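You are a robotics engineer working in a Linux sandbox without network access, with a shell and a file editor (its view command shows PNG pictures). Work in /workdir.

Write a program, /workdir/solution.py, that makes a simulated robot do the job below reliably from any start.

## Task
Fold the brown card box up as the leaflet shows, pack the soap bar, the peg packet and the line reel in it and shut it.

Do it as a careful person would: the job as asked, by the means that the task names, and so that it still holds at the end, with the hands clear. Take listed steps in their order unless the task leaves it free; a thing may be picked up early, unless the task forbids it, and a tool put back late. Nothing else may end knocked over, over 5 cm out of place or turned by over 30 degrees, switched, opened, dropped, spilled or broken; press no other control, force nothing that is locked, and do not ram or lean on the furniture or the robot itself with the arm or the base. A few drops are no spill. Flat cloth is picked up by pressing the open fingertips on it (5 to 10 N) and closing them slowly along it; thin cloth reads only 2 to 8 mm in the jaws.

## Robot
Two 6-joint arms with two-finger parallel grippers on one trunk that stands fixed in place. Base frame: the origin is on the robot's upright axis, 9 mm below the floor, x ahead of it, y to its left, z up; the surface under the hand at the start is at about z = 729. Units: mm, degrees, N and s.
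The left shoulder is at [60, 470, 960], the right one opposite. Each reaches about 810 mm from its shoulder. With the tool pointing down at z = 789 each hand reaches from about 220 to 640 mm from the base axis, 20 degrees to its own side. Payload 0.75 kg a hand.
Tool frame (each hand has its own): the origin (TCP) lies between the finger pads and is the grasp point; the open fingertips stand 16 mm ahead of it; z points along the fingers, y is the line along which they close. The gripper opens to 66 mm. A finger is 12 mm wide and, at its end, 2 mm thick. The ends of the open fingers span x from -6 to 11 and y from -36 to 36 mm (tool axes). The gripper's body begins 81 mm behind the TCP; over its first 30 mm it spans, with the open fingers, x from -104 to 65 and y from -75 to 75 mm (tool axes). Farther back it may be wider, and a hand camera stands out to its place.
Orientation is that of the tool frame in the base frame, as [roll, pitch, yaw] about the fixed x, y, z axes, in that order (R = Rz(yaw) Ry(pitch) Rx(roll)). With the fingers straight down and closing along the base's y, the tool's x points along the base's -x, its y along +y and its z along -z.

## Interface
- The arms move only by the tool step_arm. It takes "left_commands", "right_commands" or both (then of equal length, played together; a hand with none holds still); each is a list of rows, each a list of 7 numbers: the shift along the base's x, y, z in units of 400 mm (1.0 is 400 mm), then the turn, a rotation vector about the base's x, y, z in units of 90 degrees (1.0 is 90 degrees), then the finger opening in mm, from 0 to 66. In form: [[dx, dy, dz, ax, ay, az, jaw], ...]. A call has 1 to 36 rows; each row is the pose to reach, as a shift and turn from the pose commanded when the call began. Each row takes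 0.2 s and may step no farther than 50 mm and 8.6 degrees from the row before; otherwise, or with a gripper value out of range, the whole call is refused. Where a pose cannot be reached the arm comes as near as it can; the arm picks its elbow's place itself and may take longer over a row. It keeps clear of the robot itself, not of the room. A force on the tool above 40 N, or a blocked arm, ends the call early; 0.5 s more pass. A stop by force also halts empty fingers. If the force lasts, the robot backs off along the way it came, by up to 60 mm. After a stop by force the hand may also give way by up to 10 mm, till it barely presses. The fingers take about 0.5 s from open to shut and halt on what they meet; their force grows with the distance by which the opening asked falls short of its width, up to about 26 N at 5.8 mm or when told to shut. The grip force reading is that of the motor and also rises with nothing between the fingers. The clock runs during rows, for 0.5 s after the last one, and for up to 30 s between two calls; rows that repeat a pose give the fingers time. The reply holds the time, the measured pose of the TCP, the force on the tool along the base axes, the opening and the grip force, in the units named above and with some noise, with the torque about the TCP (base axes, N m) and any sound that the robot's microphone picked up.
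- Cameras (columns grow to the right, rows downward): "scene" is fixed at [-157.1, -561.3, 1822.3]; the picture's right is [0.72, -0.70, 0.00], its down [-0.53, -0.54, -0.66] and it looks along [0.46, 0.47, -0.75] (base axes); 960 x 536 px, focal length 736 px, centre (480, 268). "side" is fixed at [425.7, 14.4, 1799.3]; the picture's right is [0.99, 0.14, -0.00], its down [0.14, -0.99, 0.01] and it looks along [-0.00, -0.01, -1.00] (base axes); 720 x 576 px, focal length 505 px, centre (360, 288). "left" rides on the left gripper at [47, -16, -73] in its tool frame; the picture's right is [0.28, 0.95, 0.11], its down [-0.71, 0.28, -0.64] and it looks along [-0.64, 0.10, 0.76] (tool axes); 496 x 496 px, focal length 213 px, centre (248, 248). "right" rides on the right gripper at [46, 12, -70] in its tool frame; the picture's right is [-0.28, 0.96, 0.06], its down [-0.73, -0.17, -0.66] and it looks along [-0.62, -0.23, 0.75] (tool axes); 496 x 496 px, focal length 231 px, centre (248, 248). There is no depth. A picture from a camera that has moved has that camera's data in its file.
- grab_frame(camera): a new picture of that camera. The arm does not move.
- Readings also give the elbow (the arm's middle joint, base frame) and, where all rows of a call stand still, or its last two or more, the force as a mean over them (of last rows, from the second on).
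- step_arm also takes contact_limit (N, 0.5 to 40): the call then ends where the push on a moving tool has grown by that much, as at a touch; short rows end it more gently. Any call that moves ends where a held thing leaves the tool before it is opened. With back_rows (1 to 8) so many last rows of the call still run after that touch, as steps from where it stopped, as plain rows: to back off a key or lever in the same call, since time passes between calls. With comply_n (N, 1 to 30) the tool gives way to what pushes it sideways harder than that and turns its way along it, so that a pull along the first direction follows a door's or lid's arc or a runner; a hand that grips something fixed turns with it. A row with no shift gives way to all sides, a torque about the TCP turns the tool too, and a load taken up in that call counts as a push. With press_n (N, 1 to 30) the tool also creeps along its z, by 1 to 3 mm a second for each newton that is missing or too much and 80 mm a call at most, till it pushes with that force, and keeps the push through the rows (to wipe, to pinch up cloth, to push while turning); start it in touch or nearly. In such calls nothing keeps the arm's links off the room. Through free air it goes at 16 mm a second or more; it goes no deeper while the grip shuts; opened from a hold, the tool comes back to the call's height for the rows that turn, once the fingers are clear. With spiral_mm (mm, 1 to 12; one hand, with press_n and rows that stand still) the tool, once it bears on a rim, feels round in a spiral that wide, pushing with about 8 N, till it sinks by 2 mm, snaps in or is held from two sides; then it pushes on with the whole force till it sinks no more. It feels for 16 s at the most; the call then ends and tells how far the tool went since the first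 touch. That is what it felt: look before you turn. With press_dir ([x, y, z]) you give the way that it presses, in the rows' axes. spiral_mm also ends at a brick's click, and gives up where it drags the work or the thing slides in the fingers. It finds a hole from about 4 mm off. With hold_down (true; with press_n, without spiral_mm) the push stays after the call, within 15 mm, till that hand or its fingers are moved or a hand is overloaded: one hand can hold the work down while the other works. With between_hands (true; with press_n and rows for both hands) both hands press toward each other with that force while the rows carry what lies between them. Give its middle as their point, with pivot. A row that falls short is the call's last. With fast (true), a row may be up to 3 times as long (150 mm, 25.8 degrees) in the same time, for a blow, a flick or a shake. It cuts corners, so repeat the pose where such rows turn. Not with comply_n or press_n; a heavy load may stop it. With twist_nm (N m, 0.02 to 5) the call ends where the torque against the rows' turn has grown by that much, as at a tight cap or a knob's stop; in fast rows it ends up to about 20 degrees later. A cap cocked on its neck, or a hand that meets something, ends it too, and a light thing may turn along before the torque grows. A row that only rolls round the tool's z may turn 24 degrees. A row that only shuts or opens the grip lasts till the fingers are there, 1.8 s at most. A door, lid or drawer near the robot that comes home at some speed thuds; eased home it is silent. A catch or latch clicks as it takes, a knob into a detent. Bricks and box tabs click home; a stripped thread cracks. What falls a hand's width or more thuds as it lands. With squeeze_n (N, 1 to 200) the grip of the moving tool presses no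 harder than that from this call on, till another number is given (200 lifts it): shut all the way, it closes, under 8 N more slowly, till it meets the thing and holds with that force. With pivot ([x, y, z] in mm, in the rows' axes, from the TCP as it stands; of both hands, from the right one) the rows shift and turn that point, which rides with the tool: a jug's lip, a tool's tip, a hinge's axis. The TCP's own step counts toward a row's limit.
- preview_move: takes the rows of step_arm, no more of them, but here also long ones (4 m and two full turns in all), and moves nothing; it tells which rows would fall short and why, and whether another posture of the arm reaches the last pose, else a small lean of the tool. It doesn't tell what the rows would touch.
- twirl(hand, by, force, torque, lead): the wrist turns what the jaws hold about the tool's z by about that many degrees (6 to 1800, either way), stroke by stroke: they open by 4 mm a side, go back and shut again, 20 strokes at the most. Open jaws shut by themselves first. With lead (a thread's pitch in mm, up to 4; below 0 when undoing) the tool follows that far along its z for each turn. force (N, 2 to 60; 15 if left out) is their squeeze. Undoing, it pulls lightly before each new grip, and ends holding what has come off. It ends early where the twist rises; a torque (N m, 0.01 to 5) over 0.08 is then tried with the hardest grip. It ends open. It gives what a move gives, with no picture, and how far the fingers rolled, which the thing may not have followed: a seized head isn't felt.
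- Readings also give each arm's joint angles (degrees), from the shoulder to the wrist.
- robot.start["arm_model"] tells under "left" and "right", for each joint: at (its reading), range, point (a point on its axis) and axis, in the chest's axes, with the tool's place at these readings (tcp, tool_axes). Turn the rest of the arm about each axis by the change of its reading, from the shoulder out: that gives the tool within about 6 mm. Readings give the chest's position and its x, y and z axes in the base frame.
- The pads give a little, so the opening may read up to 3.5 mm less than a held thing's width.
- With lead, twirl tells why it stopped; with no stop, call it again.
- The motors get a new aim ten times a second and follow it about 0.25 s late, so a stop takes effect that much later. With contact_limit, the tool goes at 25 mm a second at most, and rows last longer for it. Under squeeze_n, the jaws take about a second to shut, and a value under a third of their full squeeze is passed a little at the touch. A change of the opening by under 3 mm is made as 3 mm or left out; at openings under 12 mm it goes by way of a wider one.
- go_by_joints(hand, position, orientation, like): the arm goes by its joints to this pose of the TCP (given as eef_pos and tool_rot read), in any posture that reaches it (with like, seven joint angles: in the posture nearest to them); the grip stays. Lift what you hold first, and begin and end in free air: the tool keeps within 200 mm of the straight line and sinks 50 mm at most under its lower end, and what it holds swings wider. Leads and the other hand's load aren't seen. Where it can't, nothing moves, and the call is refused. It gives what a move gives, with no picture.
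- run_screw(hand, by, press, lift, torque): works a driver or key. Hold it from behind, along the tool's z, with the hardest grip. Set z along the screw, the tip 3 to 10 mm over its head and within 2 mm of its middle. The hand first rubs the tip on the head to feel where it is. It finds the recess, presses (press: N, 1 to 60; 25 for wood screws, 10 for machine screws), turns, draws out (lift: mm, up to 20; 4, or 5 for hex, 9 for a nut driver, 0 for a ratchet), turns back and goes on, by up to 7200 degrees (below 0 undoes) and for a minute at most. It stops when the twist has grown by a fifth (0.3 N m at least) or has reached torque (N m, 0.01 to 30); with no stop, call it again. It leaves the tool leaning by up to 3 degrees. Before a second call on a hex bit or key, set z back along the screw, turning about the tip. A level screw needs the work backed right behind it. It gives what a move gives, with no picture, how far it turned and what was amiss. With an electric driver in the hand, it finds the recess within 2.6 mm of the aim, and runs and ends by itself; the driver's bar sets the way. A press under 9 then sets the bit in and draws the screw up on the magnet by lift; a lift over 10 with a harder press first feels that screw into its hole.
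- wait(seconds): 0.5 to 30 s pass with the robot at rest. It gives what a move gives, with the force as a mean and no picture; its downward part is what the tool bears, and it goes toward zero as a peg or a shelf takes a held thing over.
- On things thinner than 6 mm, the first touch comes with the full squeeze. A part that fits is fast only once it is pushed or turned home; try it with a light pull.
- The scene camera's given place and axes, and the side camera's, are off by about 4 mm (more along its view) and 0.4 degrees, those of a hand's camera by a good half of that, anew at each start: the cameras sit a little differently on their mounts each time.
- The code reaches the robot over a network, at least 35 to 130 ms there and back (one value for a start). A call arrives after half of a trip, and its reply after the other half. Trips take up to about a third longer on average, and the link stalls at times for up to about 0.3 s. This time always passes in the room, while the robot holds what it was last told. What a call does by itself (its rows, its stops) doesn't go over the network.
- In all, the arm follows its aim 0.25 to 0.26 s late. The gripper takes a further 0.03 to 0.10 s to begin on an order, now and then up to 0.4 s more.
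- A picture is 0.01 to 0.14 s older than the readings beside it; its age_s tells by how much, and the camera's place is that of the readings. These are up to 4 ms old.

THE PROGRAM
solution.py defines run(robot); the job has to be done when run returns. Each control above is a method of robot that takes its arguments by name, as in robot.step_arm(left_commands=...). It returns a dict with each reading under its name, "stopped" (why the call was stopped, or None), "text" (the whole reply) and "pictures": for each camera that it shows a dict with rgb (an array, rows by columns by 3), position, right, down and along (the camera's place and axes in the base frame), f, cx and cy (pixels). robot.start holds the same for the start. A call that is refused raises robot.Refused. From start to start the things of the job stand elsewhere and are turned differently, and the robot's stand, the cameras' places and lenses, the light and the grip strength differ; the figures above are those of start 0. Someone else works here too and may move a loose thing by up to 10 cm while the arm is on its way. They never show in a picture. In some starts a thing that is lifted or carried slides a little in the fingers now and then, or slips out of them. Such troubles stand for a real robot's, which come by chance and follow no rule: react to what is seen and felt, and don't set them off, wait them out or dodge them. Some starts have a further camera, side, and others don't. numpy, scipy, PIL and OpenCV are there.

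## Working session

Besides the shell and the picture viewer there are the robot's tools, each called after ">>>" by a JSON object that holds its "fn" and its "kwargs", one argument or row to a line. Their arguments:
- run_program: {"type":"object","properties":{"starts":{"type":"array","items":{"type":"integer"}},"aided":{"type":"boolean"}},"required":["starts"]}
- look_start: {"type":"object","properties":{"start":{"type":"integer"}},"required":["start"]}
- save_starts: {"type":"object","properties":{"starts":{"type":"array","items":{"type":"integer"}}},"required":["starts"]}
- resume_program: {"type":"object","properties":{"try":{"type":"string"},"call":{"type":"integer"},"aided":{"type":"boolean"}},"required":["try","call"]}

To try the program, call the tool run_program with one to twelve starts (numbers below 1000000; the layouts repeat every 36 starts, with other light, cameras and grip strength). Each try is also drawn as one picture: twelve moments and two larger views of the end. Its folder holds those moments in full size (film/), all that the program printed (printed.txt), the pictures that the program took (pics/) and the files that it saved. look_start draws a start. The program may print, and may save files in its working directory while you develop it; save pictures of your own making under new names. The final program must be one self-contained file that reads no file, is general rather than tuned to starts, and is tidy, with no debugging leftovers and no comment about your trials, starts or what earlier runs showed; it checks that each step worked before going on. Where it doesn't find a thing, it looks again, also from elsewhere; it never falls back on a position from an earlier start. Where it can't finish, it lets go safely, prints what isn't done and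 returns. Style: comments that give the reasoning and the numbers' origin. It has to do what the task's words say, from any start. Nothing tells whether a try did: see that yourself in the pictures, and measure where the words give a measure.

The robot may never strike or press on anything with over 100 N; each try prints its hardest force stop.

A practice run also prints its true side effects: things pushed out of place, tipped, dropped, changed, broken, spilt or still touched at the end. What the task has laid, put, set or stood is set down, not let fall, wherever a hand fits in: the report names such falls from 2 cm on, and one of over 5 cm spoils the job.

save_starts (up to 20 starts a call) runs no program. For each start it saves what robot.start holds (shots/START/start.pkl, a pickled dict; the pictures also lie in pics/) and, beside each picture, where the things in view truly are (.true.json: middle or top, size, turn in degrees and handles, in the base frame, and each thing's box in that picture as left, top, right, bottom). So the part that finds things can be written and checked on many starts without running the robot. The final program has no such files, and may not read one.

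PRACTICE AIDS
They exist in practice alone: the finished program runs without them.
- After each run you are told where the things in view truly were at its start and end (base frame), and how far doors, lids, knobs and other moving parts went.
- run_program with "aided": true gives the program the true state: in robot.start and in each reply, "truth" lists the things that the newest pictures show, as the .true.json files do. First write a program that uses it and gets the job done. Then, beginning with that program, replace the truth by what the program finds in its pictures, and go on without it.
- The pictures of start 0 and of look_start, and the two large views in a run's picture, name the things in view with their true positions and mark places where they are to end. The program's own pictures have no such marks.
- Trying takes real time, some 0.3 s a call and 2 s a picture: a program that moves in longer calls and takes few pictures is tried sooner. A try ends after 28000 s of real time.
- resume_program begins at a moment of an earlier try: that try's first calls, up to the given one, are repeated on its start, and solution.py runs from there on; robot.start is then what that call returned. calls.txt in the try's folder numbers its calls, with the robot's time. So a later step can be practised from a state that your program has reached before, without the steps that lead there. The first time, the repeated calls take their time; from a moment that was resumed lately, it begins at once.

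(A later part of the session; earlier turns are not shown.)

```bash
cd /workdir && sed -n 1,380p src/f_job.py
```

```text
# ---------------------------------------------------------------- the job

TILTS = (0, -10, 10, -18, 18, -25, 25)
PLACES = {"soap bar": (-33, -22), "peg packet": (0, 46), "line reel": (48, -22)}
DOWN = np.diag([-1.0, 1, -1])


class Folder:
    def __init__(self, robot):
        self.robot = robot
        self.hands = Hands(robot)
        self.eyes = Eyes(robot, self.hands.arms)
        self.arm = self.hands.left
        self.box, self.angles = None, {}
        self.rng = np.random.default_rng(0)

    def upright(self, point, roll=0):
        """The hand pointing down at a point, rolled from the arm's own heading."""
        return pose(point, turn(Z, heading(point - self.arm.shoulder) + roll) @ DOWN)

    def park(self, arm):
        self.arm = arm
        self.hands.travel(arm.hand, (self.upright(arm.shoulder + [270, 0, 0]), 66), 940)
        self.arm = self.hands.left

    def vantage(self, roll):
        """A leaning pose of the hand, with about this roll, from which its camera sees much of the blank."""
        rim, rng = self.rim(), self.rng
        for _ in range(600):
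            at = apply(self.box, rng.uniform([-200, -330, 60], [150, 200, 150]))
            lean = turn(Y, rng.uniform(-40, 35)) @ turn(X, rng.uniform(-35, 35))
            goal = pose(at, turn(Z, heading(at - self.arm.shoulder)) @ lean @ turn(Z, roll) @ DOWN)
            hull = apply(goal, HULL)
            if self.eyes.shows(self.arm.hand, goal, rim).sum() > 140 and 210 < hull[:, 0].min() and hull[:, 0].max() < 545 and self.arm.strain([(goal, 66)], self.box[2, 3] + 40) < 3:
                return goal, 66

    def survey(self):
        """Find the blank, and learn the errors of both arms and all cameras from pictures of it."""
        eyes, left, right = self.eyes, self.hands.left, self.hands.right
        eyes.forget()
        if self.box is not None:
            self.hands.travel("left", (self.upright(self.rng.uniform([300, 150, 960], [420, 400, 1000])), 66), 940)
        views = [eyes.view(camera) for camera in eyes.first]
        self.box, clear = search(views, 721, {})
        for arm, other, rolls in ((right, left, np.linspace(-130, 130, 8)), (left, right, np.linspace(130, -130, 10))):
            self.park(other)
            self.arm = arm
            views += [eyes.view(camera) for camera in eyes.fixed]
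            for roll in rolls:
                self.box, trust = eyes.calibrate(views, self.box)
                goal = self.vantage(roll)
                if goal:
                    self.hands.travel(arm.hand, goal, self.box[2, 3] + 140)
                    views.append(eyes.view(arm.hand))
        self.box, trust = eyes.calibrate(views, self.box, True)
        self.note(round(clear, 1), len(views), np.sort(trust)[:4], np.sort([v.support for v in views])[:3], self.hands.left.error, self.hands.right.error)
        agreed = [view.camera for view, weight in zip(views, trust) if weight > 0.3 and view.support > 0.42]
        if agreed.count("left") < 7 or agreed.count("right") < 6:
            raise Failed("the pictures of the blank do not agree")
        for view in views:
            view.place = eyes.place(view)
        self.room, self.inland = chart(views, self.box)
        self.dump("survey", views)

    def overlook(self, name, aside):
        """Hold the open hand over a crease, a little to one side, so that the camera sees the flap move sideways."""
        parent, point, axis, _ = CUT[name]
        at = apply(self.box @ frames(self.angles)[parent], [*point, 0] + aside * np.cross(Z, axis))
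        at = np.array([np.clip(at[0], 250, 520), at[1], max(self.box[2, 3] + 150, self.rim()[:, 2].max() + 45)])
        out = (at - self.arm.shoulder) * [1, 1, 0]
        beyond = max(0, np.linalg.norm(out) - 530)
        roll = 0 if beyond > 20 else wrap(heading(self.arm.true()[:3, 1]) - 90 - heading(out))
        self.hands.travel(self.arm.hand, (self.upright(at - beyond * unit(out), np.clip(roll, -160, 160)), 66), 0)
        return self.eyes.view(self.arm.hand)

    def look(self, *worked):
        for _ in range(3):
            before = self.box
            views = [self.overlook(worked[0] if worked else "base", aside) for aside in (-60, 60)]
            self.see(views + [self.eyes.view(camera) for camera in self.eyes.fixed], worked)
            if self.support > 0.5 and self.amiss(before) < 60:
                return
        raise Failed("the box is not to be seen")

    def see(self, views, worked):
        found = [track(views, self.box, self.angles, worked)]
        if found[0][2] < 0.58:
            box = search(views, self.box[2, 3], self.angles, branch(worked))[0]
            found.append(track(views, box, self.angles, worked))
        self.box, self.angles, self.support = max(found, key=lambda state: state[2])

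    def angle(self, name):
        return self.angles.get(name, 0)

    def raised(self, name):
        return self.angle(name) + (0.88 * self.angle("inner") if name == "top" else 0)

    def move(self, goals, pace=10, touching=False, rest=1, **options):
        options.setdefault('squeeze_n', 200)
        return self.hands.move(pace, () if touching else HANDS, rest, options, **{self.arm.hand: goals})

    def rim(self):
        t = panel_poses(self.box, self.angles)[EDGE_PANEL]
        return np.einsum("nij,nj->ni", t[:, :3, :3], EDGE_PLACE) + t[:, :3, 3]

    def travel(self, goal):
        shift, spin = gap(self.arm.true(), goal[0])
        near = np.linalg.norm(shift[:2]) < 25 and np.linalg.norm(spin) < 0.6
        return self.hands.travel(self.arm.hand, goal, 0 if near else self.rim()[:, 2].max() + 45)

    def strain(self, goals):
        rim = self.rim()
        p = np.concatenate([apply(inverse(goal), rim) for goal, _ in goals])[:, None]
        room = np.maximum(BLOCKS[..., 0] - p, p - BLOCKS[..., 1]).max(2).min()
        if self.arm.hand == "left":
            hull = np.concatenate([apply(goal, HULL) for goal, _ in goals])
            foot = hull - (hull[:, 2:] - self.box[2, 3]) * 0.3 * X
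            room = min(room, self.room[cells(foot[foot[:, 1] > 150])].min(initial=50) / 3)
        return self.arm.strain(goals, self.box[2, 3]) + 3 * max(0, 5 - room)

    def tips(self, c):
        """Inner and outer fingertip in the plane across a crease: (outward, up)."""
        return apply(inverse(c.frame) @ self.arm.true(), [[c.corner, s * c.flip * self.arm.opening / 2, 16] for s in (-1, 1)])[:, 1:]

    def crease(self, name, path, along=0.0, tilts=TILTS):
        """The way to hold the hand at a crease that makes path(crease) easiest for the arm."""
        best = None
        for tilt in tilts:
            for flip in (1, -1):
                c = Crease(self.box, self.angles, name, along, tilt, flip)
                goals = path(c)
                cost = self.strain(goals) + abs(tilt) / 5 + abs(self.arm.posture(goals[0][0])[0] - self.arm.q).max() / 200
                if best is None or cost < best[0]:
                    best = cost, c, tilt, flip
        if best[0] < 12 or tilts is TILTS:
            self.note("crease", name, round(best[0], 1), best[2:])
        best[1].cost = best[0]
        return best[1]

    def amiss(self, target, box=None):
        """How far the blank's ends lie from where they should."""
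        ends = [[0, -150, 0], [0, 250, 0]]
        return np.linalg.norm(apply(target, ends) - apply(self.box if box is None else box, ends), axis=1).max()

    def drag(self, target, within=16):
        """Slide the blank under a fingertip; it trails like a sledge, so the place of the finger steers it."""
        def outcome(point):
            step, yaw = (apply(target, point) - apply(self.box, point)) / 10, heading(self.box[:3, 0])
            for _ in range(10):
                lever = turn(Z, yaw) @ (point - [0, 55, 0])
                yaw += np.degrees(np.cross(lever, step)[2] / (lever @ lever + 150 ** 2))
            return pose(apply(target, point), turn(Z, yaw)) @ pose(-point)

        def stroke(point):
            down = self.upright(apply(self.box, point))
            return [(down, 0), (outcome(point) @ inverse(self.box) @ down, 0)]

        for _ in range(6):
            if self.amiss(target) < within:
                return
            points = [np.array([u, v, 17.0]) for u in (-60, 0, 60) for v in (-60, 0, 55, 115, 190, 270)]
            down, there = stroke(min(points, key=lambda p: self.amiss(target, outcome(p)) + 5 * self.arm.strain(stroke(p), self.box[2, 3])))
            self.travel(lifted(down, 8))
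            self.move(down, 4, True)
            self.arm.push = -6 * Z
            self.move([down, there], 15, True)
            self.arm.push = 0 * Z
            self.move(lifted(there, 30), 15)
            self.box = there[0] @ inverse(down[0]) @ self.box
            self.look()

    def settle(self, goal, within=0.8):
        """Repeat a move in free air until the friction's leftover is small."""
        for _ in range(3):
            if np.linalg.norm(apply(self.arm.true(), TIP) - apply(goal[0], TIP)) < within:
                break
            self.move(goal)

    def pin(self, down, aside=0 * Z, force=17):
        self.travel((pose(aside + 5 * Z) @ down[0], down[1]))
        self.settle(lifted(down, 4))
        self.move(down, 4, True, 0)
        self.arm.push = -force * Z
        self.move([down, down], 4, True, 0)

    def slope(self, c):
        inner, outer = self.tips(c)
        return heading(outer - inner)

    def bite(self, c, inset, width, jaw):
        """Take the edge of a flat flap, with the outer fingertip right on the table."""
        card, span = self.tips(c)[0, 1], inset + width - 1.5
        self.move([c.pinned(inset, -1.5, span)] * 2 + [c.pinned(inset, -5, span, up=2)], 20, True, 0)
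        level = np.degrees((self.tips(c)[1, 1] - card) / span)
        lean = level + 0.5
        self.move([c.pinned(inset, lean, span)] * 2, 20, True, 0)
        self.move([c.pinned(inset, lean, span, jaw)] * 2, 20, True, 0, squeeze_n=8)
        held = self.arm.opening
        for _ in range(8):
            if self.arm.opening < max(held - 1.5, jaw + 0.4):
                break
            lean -= np.clip(self.slope(c) - level, 0.25, 0.6)
            self.move([c.pinned(inset, lean, span, jaw)], 20, True, 0, squeeze_n=8)
        self.note("bite", *np.round([level, lean, self.slope(c), held, self.arm.opening], 1))

    def peel(self, name, width, along=0.0, hold=5):
        """Lift a flap by its edge."""
        begin = max(0, self.raised(name))
        flat = begin < 5
        edge = polar(width, begin, CARD / 2)
        inset = min(11 if flat else 15, 63.5 - edge[0])
        for top in (48, 42, 36, 28, 20):
            c = self.crease(name, lambda c: [c.pinned(inset, lean, inset + edge[0] - 8) for lean in np.linspace(0, top, 7)], along, (0,) if flat else TILTS)
            if c.cost < 12:
                break
        self.pin(c.pinned(inset, -1.5, min(66, inset + edge[0] + 5 + begin / 4)), 9 * (name == "front") * c.frame[:3, 1])
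        span = inset + edge[0] - 1.5
        if flat:
            self.bite(c, inset, edge[0], edge[0] + (2.5 if name == "top" else 0.5))
        else:
            self.move([c.pinned(inset, -2, span + 1)], 20, True, 0)
            self.move([c.pinned(inset, -2, span, span - 10)] * 3, 20, True, 0, squeeze_n=8)
        self.feel(c)
        left, high = self.arm.opening + 1 - edge[0], 0 if flat else edge[1] + 1
        course = []
        for rise in np.r_[np.arange(1.5, 24, 1.5), np.arange(24, 90, 4)] if flat else np.arange(3, 90, 4):
            line = polar(width, begin * (not flat) + rise, CARD / 2) + [left, -CARD / 2]
            span = np.sqrt(line @ line - high ** 2)
            lean = heading(line) - heading([span, high])
            if lean < top and (left > 0.5 and begin + rise < 86 or not course):
                course.append((lean, span - 1))
        self.move([c.pinned(inset, lean, span, min(width - 1.5, span - 5)) for lean, span in course], 20, True, 0, squeeze_n=9)
        self.robot.wait(seconds=hold)
        self.feel(c, name)
        back = course[:-8:-1] if self.arm.grip > 2 else course[-1:]
        self.move([c.pinned(inset, *step) for step in back], 20, True, 0, squeeze_n=9)
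        self.arm.push = 0 * Z
        lean, span = back[-1]
        aside = -6 if name == "front" else 4
        self.move([c.pinned(inset, lean, span, up=6)] * 3 + [c.pinned(inset, lean, 66, up=6)] * 2 + [c.pinned(4, lean, 66, up=5), c.pinned(4, 0, 66, up=5), c.pinned(aside, 0, 66, up=25)], 15, squeeze_n=9)
        self.look(name)

    def check(self, name, least):
        if self.raised(name) < least:
            raise Failed(f"a crease ({name if isinstance(name, str) else name[0]}) stays at {self.raised(name):.0f} degrees")

    def lift(self, name, width, along=0.0):
        for _ in range(7):
            if self.raised(name) < 38:
                self.peel(name, width, along)
        self.check(name, 33)

    def fold(self, name, width, most, enough, along=0.0, hold=8):
        self.lift(name, width, along)
        for _ in range(4):
            if self.raised(name) < enough:
                self.lay(name, width, most, along, hold)
        self.check(name, enough - 4)

    def lay(self, name, width, most, along=0.0, hold=0):
        """Pin behind a half raised flap; shut and roll the jaws so that the outer finger lays it over."""
        begin = self.raised(name)
        edge = polar(width, begin, CARD / 2)
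        inset = min(60 - max(edge[0], 2), 52)

        def course(top):
            steep = min(most, 90 + top)
            for angle in np.linspace(begin, most, 16):
                lean = top * np.clip((angle - 65) / (steep - 70), 0, 1)
                if angle <= steep:
                    yield angle, lean, (polar(width, angle, CARD / 2) + [inset, -CARD / 2]) @ polar(1, lean)
                else:
                    line = polar(polar(inset, top)[1] * (1.03 - (angle - steep) / 250), angle, CARD / 2) + [inset, -CARD / 2]
                    yield angle, heading(line), np.linalg.norm(line)

        top = min(45, width + 45 - inset)
        while True:
            c = self.crease(name, lambda c: [c.pinned(inset, lean, o) for _, lean, o in list(course(top))[::2]], along)
            if c.cost < 12 or top < 20:
                break
            top -= 6
        steps = list(course(top))
        self.note(np.round([inset, top, *steps[-1]]))
        self.pin(c.pinned(inset, 0, min(66, steps[0][2] + 10)))
        self.move([c.pinned(inset, lean, o) for _, lean, o in steps], 20, True, 1, squeeze_n=22)
        if hold:
            self.robot.wait(seconds=hold)
        self.feel(c, name)
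        back = [step for step in steps[::-2] if step[0] > 0.5 * most]
        self.arm.push = -12 * Z
        self.move([c.pinned(inset, lean, o) for _, lean, o in back] + [c.pinned(inset, back[-1][1], 66)], 20, True, 0)
        self.arm.push = 0 * Z
        self.move([c.hand([-inset, 8], back[-1][1], 66, -1), c.hand([-min(inset, 28), 25], 0, 66, -1)], 15)
        self.look(*[n for n in branch([name]) if n == name or n[0] == "ear"])

    def ear(self, s, e, top=146, tip=5):
        name = ("ear", s, e)
        stands = self.angles["side", s]
        corner = apply(self.box, [s * HALF_U, e * EAR_V, 0])

        def held(way, side, angle, jaw=0, out=0, load=0):
            flip, tilt = way
            r = turn(Z, s * e * tilt) @ np.array([np.cross(flip * Z, -s * X), flip * Z, -s * X]).T
            tipped = about(corner, self.box[:3, 0], e * tip * np.interp(load, [0, 12, 130], [0, 0.6, 1]))
            at = [s * (146 - 22 + out), e * (EAR_V + 30 - tilt / 6), 0]
            return tipped @ self.box @ frames({("side", s): side, name: angle})[name] @ pose(at - r @ TIP, r), jaw

        def above(way, angle, jaw):
            return lifted((pose(held(way, stands, angle, jaw, 22)[0][:3, 3], held(way, 86, angle, jaw)[0][:3, :3]), jaw), 16)

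        now, side = self.angles.get(name, 0), 82
        cost = lambda way: self.strain([above(way, now, 40)] + [held(way, side, a) for a in np.linspace(now, top, 8)]) + abs(way[1]) / 10
        way = min([(flip, tilt) for flip in (1, -1) for tilt in (0, 15, 30)], key=cost)
        self.note(name, way, cost(way))
        self.travel(above(way, now, 40))
        self.move([held(way, stands, now, 40)], 10)
        self.move([held(way, stands, now)] * 3 + [held(way, side, a, load=a - now) for a in np.linspace(now, top, 22)], 20, True)
        self.robot.wait(seconds=6)
        self.feel(None, name)
        rest = 0.6 * top + 2
        self.move([held(way, side, a, load=4 * (a - rest - 8)) for a in np.linspace(top, rest, 10)] + [held(way, 97, rest)] * 2 + [held(way, 97, rest, 20)] * 2 + [lifted(above(way, rest, 20), 12)], 20)
        self.look(name)

    def lack(self, box, rim, keep, foot):
        """By how much the box at a pose would come too near the other things, or miss the table under a point."""
        return max(0, keep - self.room[cells(apply(box, rim))].min()) + max(0, 15 - self.inland[cells(apply(box, [*foot, 0]))])

    def spot(self, x, y, yaw=0, keep=30, foot=(0, 0), v=0):
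        """The clear pose nearest to the one that puts the point v of the box's middle line at (x, y)."""
        rim = apply(inverse(self.box), self.rim()[::3])

        def placed(option):
            return pose([x + option[0], y + option[1], self.box[2, 3]], turn(Z, yaw + option[2])) @ pose(-v * Y)

        best = min(np.mgrid[0:41:10, -40:161:10, -9:16:3].reshape(3, -1).T, key=lambda option: abs(option) @ [1 / 5, 1 / 12, 1 / 2] + self.lack(placed(option), rim, keep, foot))
        self.note("spot", best + [x, y, yaw], round(self.lack(placed(best), rim, keep, foot), 1))
        return placed(best)

    def beside_tray(self, strain):
        """The clear pose at which the right arm works best at the front wall; strain(box) rates the work."""
        rim = apply(inverse(self.box), self.rim())
        rim = rim[rim[:, 2] < 16]

        def nearest(x, yaw):
            return min((pose([x, y, self.box[2, 3]], turn(Z, yaw)) for y in range(90, 260, 4)), key=lambda box: self.lack(box, rim, 11, (-45, 90)) + box[1, 3] / 20)

        def cost(box):
            return strain(box) + self.lack(box, rim, 11, (-45, 90)) + abs(heading(box[:3, 0]) - 5) / 10 + abs(box[0, 3] - 345) / 20

        best = min((nearest(x, yaw) for x in range(315, 376, 15) for yaw in range(-5, 36, 5)), key=cost)
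        self.note("beside", best[:2, 3], round(heading(best[:3, 0])), round(cost(best)))
        return best

    def sides(self):
        for s in (-1, 1):
            name = ("side", s)
            place = self.spot(390 - 8 * s, 230, 12, foot=(-152, 0))
            if self.angle(("side", -1)) < 60:
                self.drag(place, 14)
            elif self.amiss(place) > 20:
                self.shift(place, [("side", -1)])
            self.lift(name, WALL)
            for most in (135, 154, 158, 162):
                if self.angle(name) < 86.5:
                    self.lay(name, WALL, most, hold=3 if most < 140 else 8)
            self.check(name, 82)

    def ears(self):
        place = self.spot(400, 320, keep=45)
        for e in (1, -1):
            for s in (1, -1):
                for _ in range(3):
                    if self.angle(("ear", s, e)) < 76:
                        if self.amiss(place) > 30:
                            self.shift(place)
                        self.ear(s, e)
                self.check(("ear", s, e), 70)

    def front(self):
        def strain(box):
```

```bash
cd /workdir && sed -n 381,740p src/f_job.py
```

```text
            ways = [Crease(box, {}, "front", -38, tilt, -1) for tilt in (0, 18)]
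            return min(self.hands.right.strain([erecting(c, 50)] + rolling(c)[1::3] + [astride(c, 32)], box[2, 3]) for c in ways)

        if self.angle("front") < 28:
            self.shift(self.spot(380, 310))
        if self.angle("front") < 10:
            self.fold("top", 56.5, 146, 79)
        for _ in range(6):
            if self.angle("front") < 36:
                self.peel("front", 52.5, hold=8)
        self.check("front", 28)
        for s in (1, -1):
            self.shift(self.box, [("side", s)], 3)
        self.shift(self.beside_tray(strain))
        self.tuck()

    def lid(self):
        for x, name, *fold in ((402, ("wing", -1), 42.9, 165, 93, 15), (365, ("wing", 1), 42.9, 165, 93, 15), (380, "flap", 42.4, 118, 58)):
            place = self.spot(x, 450, v=224)
            if self.angle("back") < 8 and self.raised(name) < fold[2]:
                if self.amiss(place) > 20:
                    self.shift(place)
                self.fold(name, *fold)
        for s in (1, -1, 1, -1):
            if self.angle("back") < 18:
                self.back_wall(s)
        self.check("back", 14)

    def hold_down(self, point):
        """Press the shut left hand on the card."""
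        at = apply(self.box, [*point, 17])
        down = (pose(at, turn(Z, heading(at - self.arm.shoulder)) @ np.diag([-1.0, 1, -1])), 0)
        self.travel(lifted(down, 8))
        self.move(down, 4, True)
        self.arm.push = -12 * Z
        self.move([down, down], 4, True)
        return down

    def seat(self, arm, c, lean, force, meanwhile=None):
        """Press on the front wall's top with shut fingers, which drives the tabs down."""
        def at(up, out=0):
            t = c.hand([out - 7, up], lean, 0)[0]
            return t if lean else t @ about(TIP, Z, roll), 0

        working, self.arm = self.arm, arm
        roll = min((90, -90), key=lambda a: abs(arm.posture(c.hand([0, 55], 0, 0)[0] @ about(TIP, Z, a))[0][5]))
        self.travel(at(90, -2 * lean))
        self.settle(at(64))
        self.move(at(54), 3, True, 0)
        arm.push = -force * Z
        self.move([at(52.5)] * 8, 3, True)
        self.feel(c, "front")
        self.arm = working
        if meanwhile:
            meanwhile()
        arm.push = 0 * Z
        self.hands.move(15, **{arm.hand: [at(66), at(90, -2 * lean)]})

    def tuck(self):
        """Push the front wall upright, roll its inner half over the ears and squeeze the two together till the tabs click."""
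        down = self.hold_down((20, 105))
        self.arm = self.hands.right
        self.look("front")
        front, self.hands.clicks = min(55, self.angle("front")), 0

        def straddle(up):
            jaw = np.clip(self.arm.opening + 6, 18, 32)
            self.move([astride(c, jaw, up)] * 2, 5)
            self.settle(astride(c, jaw, up), 1.5)

        def squeeze():
            for force in (200, 6, 3):
                self.move([astride(c, 0, 8, 0)] * 9, 5, True, squeeze_n=force)
                self.feel(c, "front")

        c = min((self.crease("front", lambda c: [erecting(c, front), erecting(c, 88)] + rolling(c)[1::2] + [astride(c, 32)], along) for along in (0, -20, -40)), key=lambda c: max(c.cost, 5))
        self.travel(lifted(erecting(c, front, 30), 35))
        self.settle(erecting(c, front, 6), 1.5)
        for wall in [*np.linspace(front + 8, 88, 4), 88, 88, 88]:
            self.move(erecting(c, wall), 6, True, 0)
            if self.arm.insist(7) < 1.5 and wall == 88:
                break
        self.feel(c, "front")
        for goal in rolling(c):
            self.move(goal, 4, True, 0)
            self.arm.insist(12)
        self.feel(c, "front")
        self.arm.load = 0 * Z
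        for _ in range(6):
            if not 12 < self.arm.opening < 36:
                break
            straddle(3)
            self.move([astride(c, 0, lean=lean) for lean in [2] * 6 + [0, -2, -4, -6] + [-8] * 8], 5, True)
            self.feel(c, "front")
        self.hands.left.push = 0 * Z
        self.hands.move(left=[lifted(down, 30), pose([0, 150, 150]) @ down[0]])
        for attempt in range(5 if self.arm.opening < 20 else 0):
            if self.hands.clicks < 2:
                straddle(7)
                if attempt and not self.hands.clicks:
                    self.seat(self.hands.left, Crease(self.box, {}, "front", 82, -22, -1), 48, 28, squeeze)
                else:
                    squeeze()
        self.move([(self.arm.true(), 66)] * 3 + [astride(c, 66, 75, 0)])
        if self.hands.clicks:
            self.angles.update({"front": 90, "top": 86, "inner": 93, **{name: 90 for s in (-1, 1) for name in (("side", s), ("ear", s, -1))}})
            self.seat(self.arm, c, 0, 9)
        self.park(self.arm)
        if not self.hands.clicks:
            self.angles["front"] = 52
            self.look("inner")
            raise Failed("the front wall's tabs do not click home")
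        self.look()

    def shift(self, target, walls=(("side", -1), ("side", 1)), nudge=0):
        """Take the blank by a wall and slide it to a pose."""
        def held(c, a, f=0, jaw=0, r=29):
            t, jaw = c.hand(polar(r, a), a - 90, 0, 0, jaw)
            return blend(self.box, target, f) @ inverse(self.box) @ t, jaw

        def cost(way):
            c = Crease(self.box, self.angles, *way)
            return max(self.strain([held(c, 90)]), self.arm.strain([held(c, 90, f) for f in (0, 0.5, 1)] + [held(c, 90, 1, r=70)], self.box[2, 3])) + abs(way[1]) / 20 + abs(way[2]) / 10

        way = min([(wall, along, tilt, flip) for wall in walls for along in (0, -45, 45) for tilt in (0, -20, 20) for flip in (1, -1)], key=cost)
        self.note(way, cost(way))
        c, stands = Crease(self.box, self.angles, *way), self.angle(way[0])
        self.travel(held(c, stands, 0, 40, 60))
        self.move([held(c, stands, 0, 40)] + [held(c, stands, f) for f in (0, 0, 0, 0.25, 0.5, 0.75, 1)] + [held(c, 90 + nudge, 1)] * 3
                  + [held(c, 90, 1, 30)] * 2 + [held(c, 90, 1, 30, 70)], 12)
        self.box = target
        self.look()

    def back_wall(self, s):
        """Take the box by a side and tip it over its back crease while the table holds the lid."""
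        hinge = apply(self.box, [0, HALF_V, 0])

        def held(way, tipped, jaw=0, back=0):
            t = Crease(self.box, self.angles, ("side", s), 25, *way).hand([0, 15], 0, 0)[0] @ pose(-back * Z)
            return pose(min(tipped / 5, 3) * Z) @ about(hinge, self.box[:3, 0], -tipped) @ t, jaw

        def cost(way):
            return max(self.strain([held(way, 0)]), self.arm.strain([held(way, a) for a in range(0, 91, 15)], self.box[2, 3]))

        way = min([(s * tilt, flip) for tilt in (25, 35, 15, 45) for flip in (1, -1)], key=cost)
        self.note(s, way, cost(way), held(way, 0)[0][:3, 2])
        self.travel(held(way, 0, 40, 60))
        self.move([held(way, 0, 40)] + [held(way, 0)] * 5 + [held(way, a) for a in np.linspace(0, 90, 20)], 20, True)
        self.robot.wait(seconds=8)
        self.feel(None, "back")
        if self.arm.opening > 0.8:
            self.move([held(way, a) for a in np.linspace(90, 0, 14)] + [held(way, 0, 30)] * 3 + [held(way, 0, 30, 70)], 15)
        self.look("back")

    def use(self, arm):
        """Work with this arm from now on; the other one gets out of its way."""
        if arm is not self.arm:
            self.park(self.arm)
            self.arm = arm

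    def resting(self, thing):
        """A thing's pose let down on what lies under it: the box's floor, the tray or the table."""
        boxed = abs(apply(inverse(self.box), thing[:3, 3])[:2]).max() < HALF_V
        height = CARD / 2 if boxed else 2.6 if self.room[cells(thing[:3, 3])] < 0 else -CARD / 2
        return pose([*thing[:2, 3], self.box[2, 3] + height], thing[:3, :3])

    def seek(self, name):
        """Look for a thing with the fixed cameras, then with the hands' cameras from several places."""
        self.park(self.arm)
        stations = [("right", 390, -170), ("right", 470, -130), ("right", 300, -250), ("left", 300, 90), ("left", *self.box[:2, 3])]
        found = []
        for camera, *point in [[camera] for camera in self.eyes.fixed] + stations:
            if point:
                self.use(self.hands.arms[camera])
                self.travel((self.upright(np.array([*point, 950])), 66))
            found.append(locate(self.eyes.view(camera), name, [450, -70, self.box[2, 3] + TALL], 400))
            self.found(name, camera, found[-1])
            if found[-1][0] > 1.6:
                break
        return self.resting(max(found, key=lambda option: option[0])[1])

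    def halfway(self):
        """A free place on the table that both hands reach."""
        points = np.mgrid[290:421:5, -60:121:5, 0:1].reshape(3, -1).T + (self.box[2, 3] - CARD / 2) * Z
        near = np.linalg.norm(points[:, None, :2] - self.rim()[:, :2], axis=2).min(1)
        room = np.min([self.room[cells(points)], self.inland[cells(points)] + 10, near - 20], 0)
        far = np.max([np.linalg.norm(points - arm.shoulder, axis=1) for arm in self.hands.arms.values()], 0)
        return points[np.argmin(far + 4 * np.maximum(0, 65 - room) + abs(points[:, 0] - 310))]

    def carriage(self, name, thing):
        """The easiest way to take a thing: the arm, the hand's pose on the thing, and where it goes (its slot, else halfway)."""
        slot, halfway = self.box @ pose([*PLACES[name], CARD / 2]), self.halfway()
        holds = []
        for tilt, skew, spin in np.ndindex(9, 3, 12):
            tilt, skew, spin = 9 * tilt - 36, 7 * skew - 7, 30 * spin
            if name == "line reel" or spin % 180 == 0:
                r = turn(Z, spin) @ turn(Y, tilt) @ turn(X, skew) @ DOWN
                holds.append((abs(tilt) / 7 + abs(skew) / 2, spin, pose((12 + abs(tilt) / 20 + abs(skew) / 2.5) * Z - r @ (TIP - 8 * Z), r)))
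        best, working = (np.inf,), self.arm
        for cost, spin, hold in sorted(holds, key=lambda option: option[0]):
            take = thing @ hold
            for self.arm in self.hands.arms.values():
                if cost < best[0] and np.linalg.norm(apply(take, -200 * Z) - self.arm.shoulder) < 600:
                    swing = heading(halfway - self.arm.shoulder) - heading(thing[:3, 3] - self.arm.shoulder)
                    targets = [(0, slot @ pose(r=turn(Z, a - spin))) for a in (0, 180)]
                    targets += [(8, pose(halfway, turn(Z, swing + a) @ thing[:3, :3])) for a in (0, -50, 50)]
                    for detour, target in targets:
                        if cost + detour < best[0] and np.linalg.norm(apply(target @ hold, -200 * Z) - self.arm.shoulder) < 600:
                            path = [(pose(up * Z) @ blend(take, target @ hold, f), 0) for f, up in ((0, 0), (0, 60), (0.3, 60), (0.7, 60), (1, 60), (1, 0))]
                            total = cost + detour + self.strain(path) + np.linalg.norm(gap(thing, target)[1]) / 3
                            best = min(best, (total, self.arm, hold, target), key=lambda option: option[0])
        self.arm = working
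        if best[0] > 100:
            raise Failed(f"the {name} lies out of reach")
        self.note("carry", name, round(best[0], 1), best[1].hand, best[2][:3, 2].round(2), best[3][:2, 3])
        return best[1:]

    def carry(self, take, put, width, rise):
        """Pick a thing up and set it down; tell whether it came along."""
        wide = min(66, width + 11)
        self.move(lifted((take, wide), 26))
        self.settle(lifted((take, wide), 26))
        self.move(lifted((take, wide), 8), 6, True)
        held = self.arm.true()[2, 3] < take[2, 3] + 12
        if held:
            self.move([(take, wide)] * 2, 6, True, 0)
            self.move([(take, 0)] * 7, 6, True, squeeze_n=10)
            self.hands.carrying = True
            for goal, pace in ((lifted((take, 0), rise), 10), (lifted((put, 0), rise), 20), ((put, 0), 8)):
                self.feel()
                held = held and self.arm.opening > width - 10 and not self.move(goal, pace, squeeze_n=10)
            self.hands.carrying = False
        here = self.arm.true(), min(66, self.arm.opening + 10) if held else wide
        self.move([here] * 3 + [lifted(here, 60)], 15)
        return held

    def stow(self, name, thing=None):
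        """Bring a thing to its slot in the box, with a close look before each grasp; tell where it lies."""
        for _ in range(10):
            thing = self.seek(name) if thing is None else thing
            arm, hold, _ = self.carriage(name, thing)
            self.use(arm)
            self.travel((thing @ hold @ pose(-75 * Z), 66))
            fit, top, width = locate(self.eyes.view(arm.hand), name, thing[:3, 3] + TALL * Z, 110)
            self.found(name, arm.hand, (fit, top, width))
            moved, thing = np.linalg.norm((top - thing)[:2, 3]) > 20, self.resting(top)
            off = inverse(self.box @ pose([*PLACES[name], 0])) @ thing
            if fit < 0.9:
                thing = None
            elif abs(off[:2, 3]).max() < 8 and (name == "line reel" or abs(off[1, 0]) < 0.2):
                return thing
            elif not moved:
                arm, hold, target = self.carriage(name, thing)
                self.use(arm)
                self.travel((thing @ hold @ pose(-75 * Z), 66))
                clear = all(apply(inverse(self.box), t[:3, 3])[1] < -HALF_V for t in (thing, target))
                thing = target if self.carry(thing @ hold, target @ hold, width, 38 if clear else 64) else thing
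        raise Failed(f"the {name} is not packed")

    def pack(self):
        packed = {name: self.stow(name) for name in GOODS}
        self.look()
        for name, thing in packed.items():
            self.stow(name, thing)

    def close(self):
        """The left hand pushes the lid over; the right one first stops the box from sliding, then tucks the flap in."""
        left, right, begin = self.hands.left, self.hands.right, self.angle("back")
        self.arm = right
        front = self.crease("front", lambda c: [guarding(c)] + [horn(c, *step[1:]) for step in HORN[::2]])
        self.arm = left
        back = self.crease("back", lambda c: swinging(c, begin)[::3])
        self.travel(swinging(back, begin)[0])
        self.arm = right
        self.travel(guarding(front, 15))
        self.settle(guarding(front), 1.5)
        self.arm = left
        self.move(swinging(back, begin)[1:-3], 15, True, 0)
        self.spy("up", front)
        for goal in swinging(back, begin)[-3:] + [pushing(back, 90, 62, 60)]:
            self.move(goal, 10, True, 0)
            left.insist(6)
        self.spy("over", front)
        self.hands.move(10, right=[horn(front, 30, 45, -35), horn(front, 30, 62, -25)])
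        for lid, *finger in HORN:
            self.hands.move(6, (), 0, left=pushing(back, 90, lid, 60), right=horn(front, *finger))
            left.insist(10)
            right.insist(5)
            self.spy("horn", front)
        right.load = 0 * Z
        self.hands.move(20, right=[horn(front, 10, 70, -45), horn(front, 90, 130, -30)])
        self.spy("out", front)
        for lid in (87, 90, 90):
            self.move(pushing(back, 90, lid, 60), 5, True, 0)
            left.insist(12)
        self.robot.wait(seconds=8)
        self.spy("pressed", front)
        left.load = 0 * Z
        self.move([pushing(back, 90, 60, 60), pushing(back, 90, 30, 80, 30), pushing(back, 60, 20, 200, 30)], 15)
        self.park(right)
        self.spy("free", front)

    def shut(self):
        def strain(box):
            fronts = [Crease(box, {}, "front", 0, tilt, -1) for tilt in (0, 18)]
            backs = [Crease(box, {}, "back", 0, tilt, flip) for tilt in (0, -18) for flip in (1, -1)]
            return (min(self.hands.right.strain([guarding(c), horn(c, *HORN[3][1:])], box[2, 3]) for c in fronts)
                    + min(self.hands.left.strain(swinging(c, self.angle("back"))[::4], box[2, 3]) for c in backs))

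        self.shift(self.beside_tray(strain))
        self.close()
        self.angles.update(back=90, lid=90, flap=88)
        views = [self.overlook("base", aside) for aside in (-110, -10)]
        self.dump("end", views)
        self.note("lid", lid_slope(views, self.box))

    def let_go(self):
        """Stop pushing, set down what is carried, open both hands and take them away."""
        arms = self.hands.arms
        for arm in arms.values():
            arm.push, arm.load = 0 * Z, 0 * Z
        if self.hands.carrying:
            here = self.arm.true()
            self.move(lifted((here, 0), self.box[2, 3] + 18 - here[2, 3]), 5, True, squeeze_n=10)
            self.hands.carrying = False
        for self.arm in sorted(arms.values(), key=lambda arm: arm is not self.arm):
            here = self.arm.true(), min(66, self.arm.opening + 20)
            try:
                self.move([lifted(here, 3)] * 3 + [lifted(here, 50)])
                self.park(self.arm)
            except (Failed, self.robot.Refused) as why:
                print(f"A hand stays where it is: {why}")
        self.arm = self.hands.left

    def work(self, first=0):
        steps = [(self.survey, "find the blank"), (self.sides, "fold the sides up"), (self.ears, "turn the ears in"), (self.front, "lock the front wall"),
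                 (self.lid, "bend the back wall, wings and flap"), (self.pack, "pack the goods"), (self.shut, "shut the lid")]
        for k, (step, _) in list(enumerate(steps))[first:]:
            for attempt in range(3):
                try:
                    if k and attempt:
                        self.look()
                    step()
                    break
                except (Failed, self.robot.Refused) as error:
                    why = error
                    self.note("FAIL", step.__name__, why)
                    self.let_go()
            else:
                print(f"Stopped: {why}. Not done: {', '.join(text for _, text in steps[k:])}.")
                return
        self.park(self.arm)
        print("The box is folded, packed and shut.")
```

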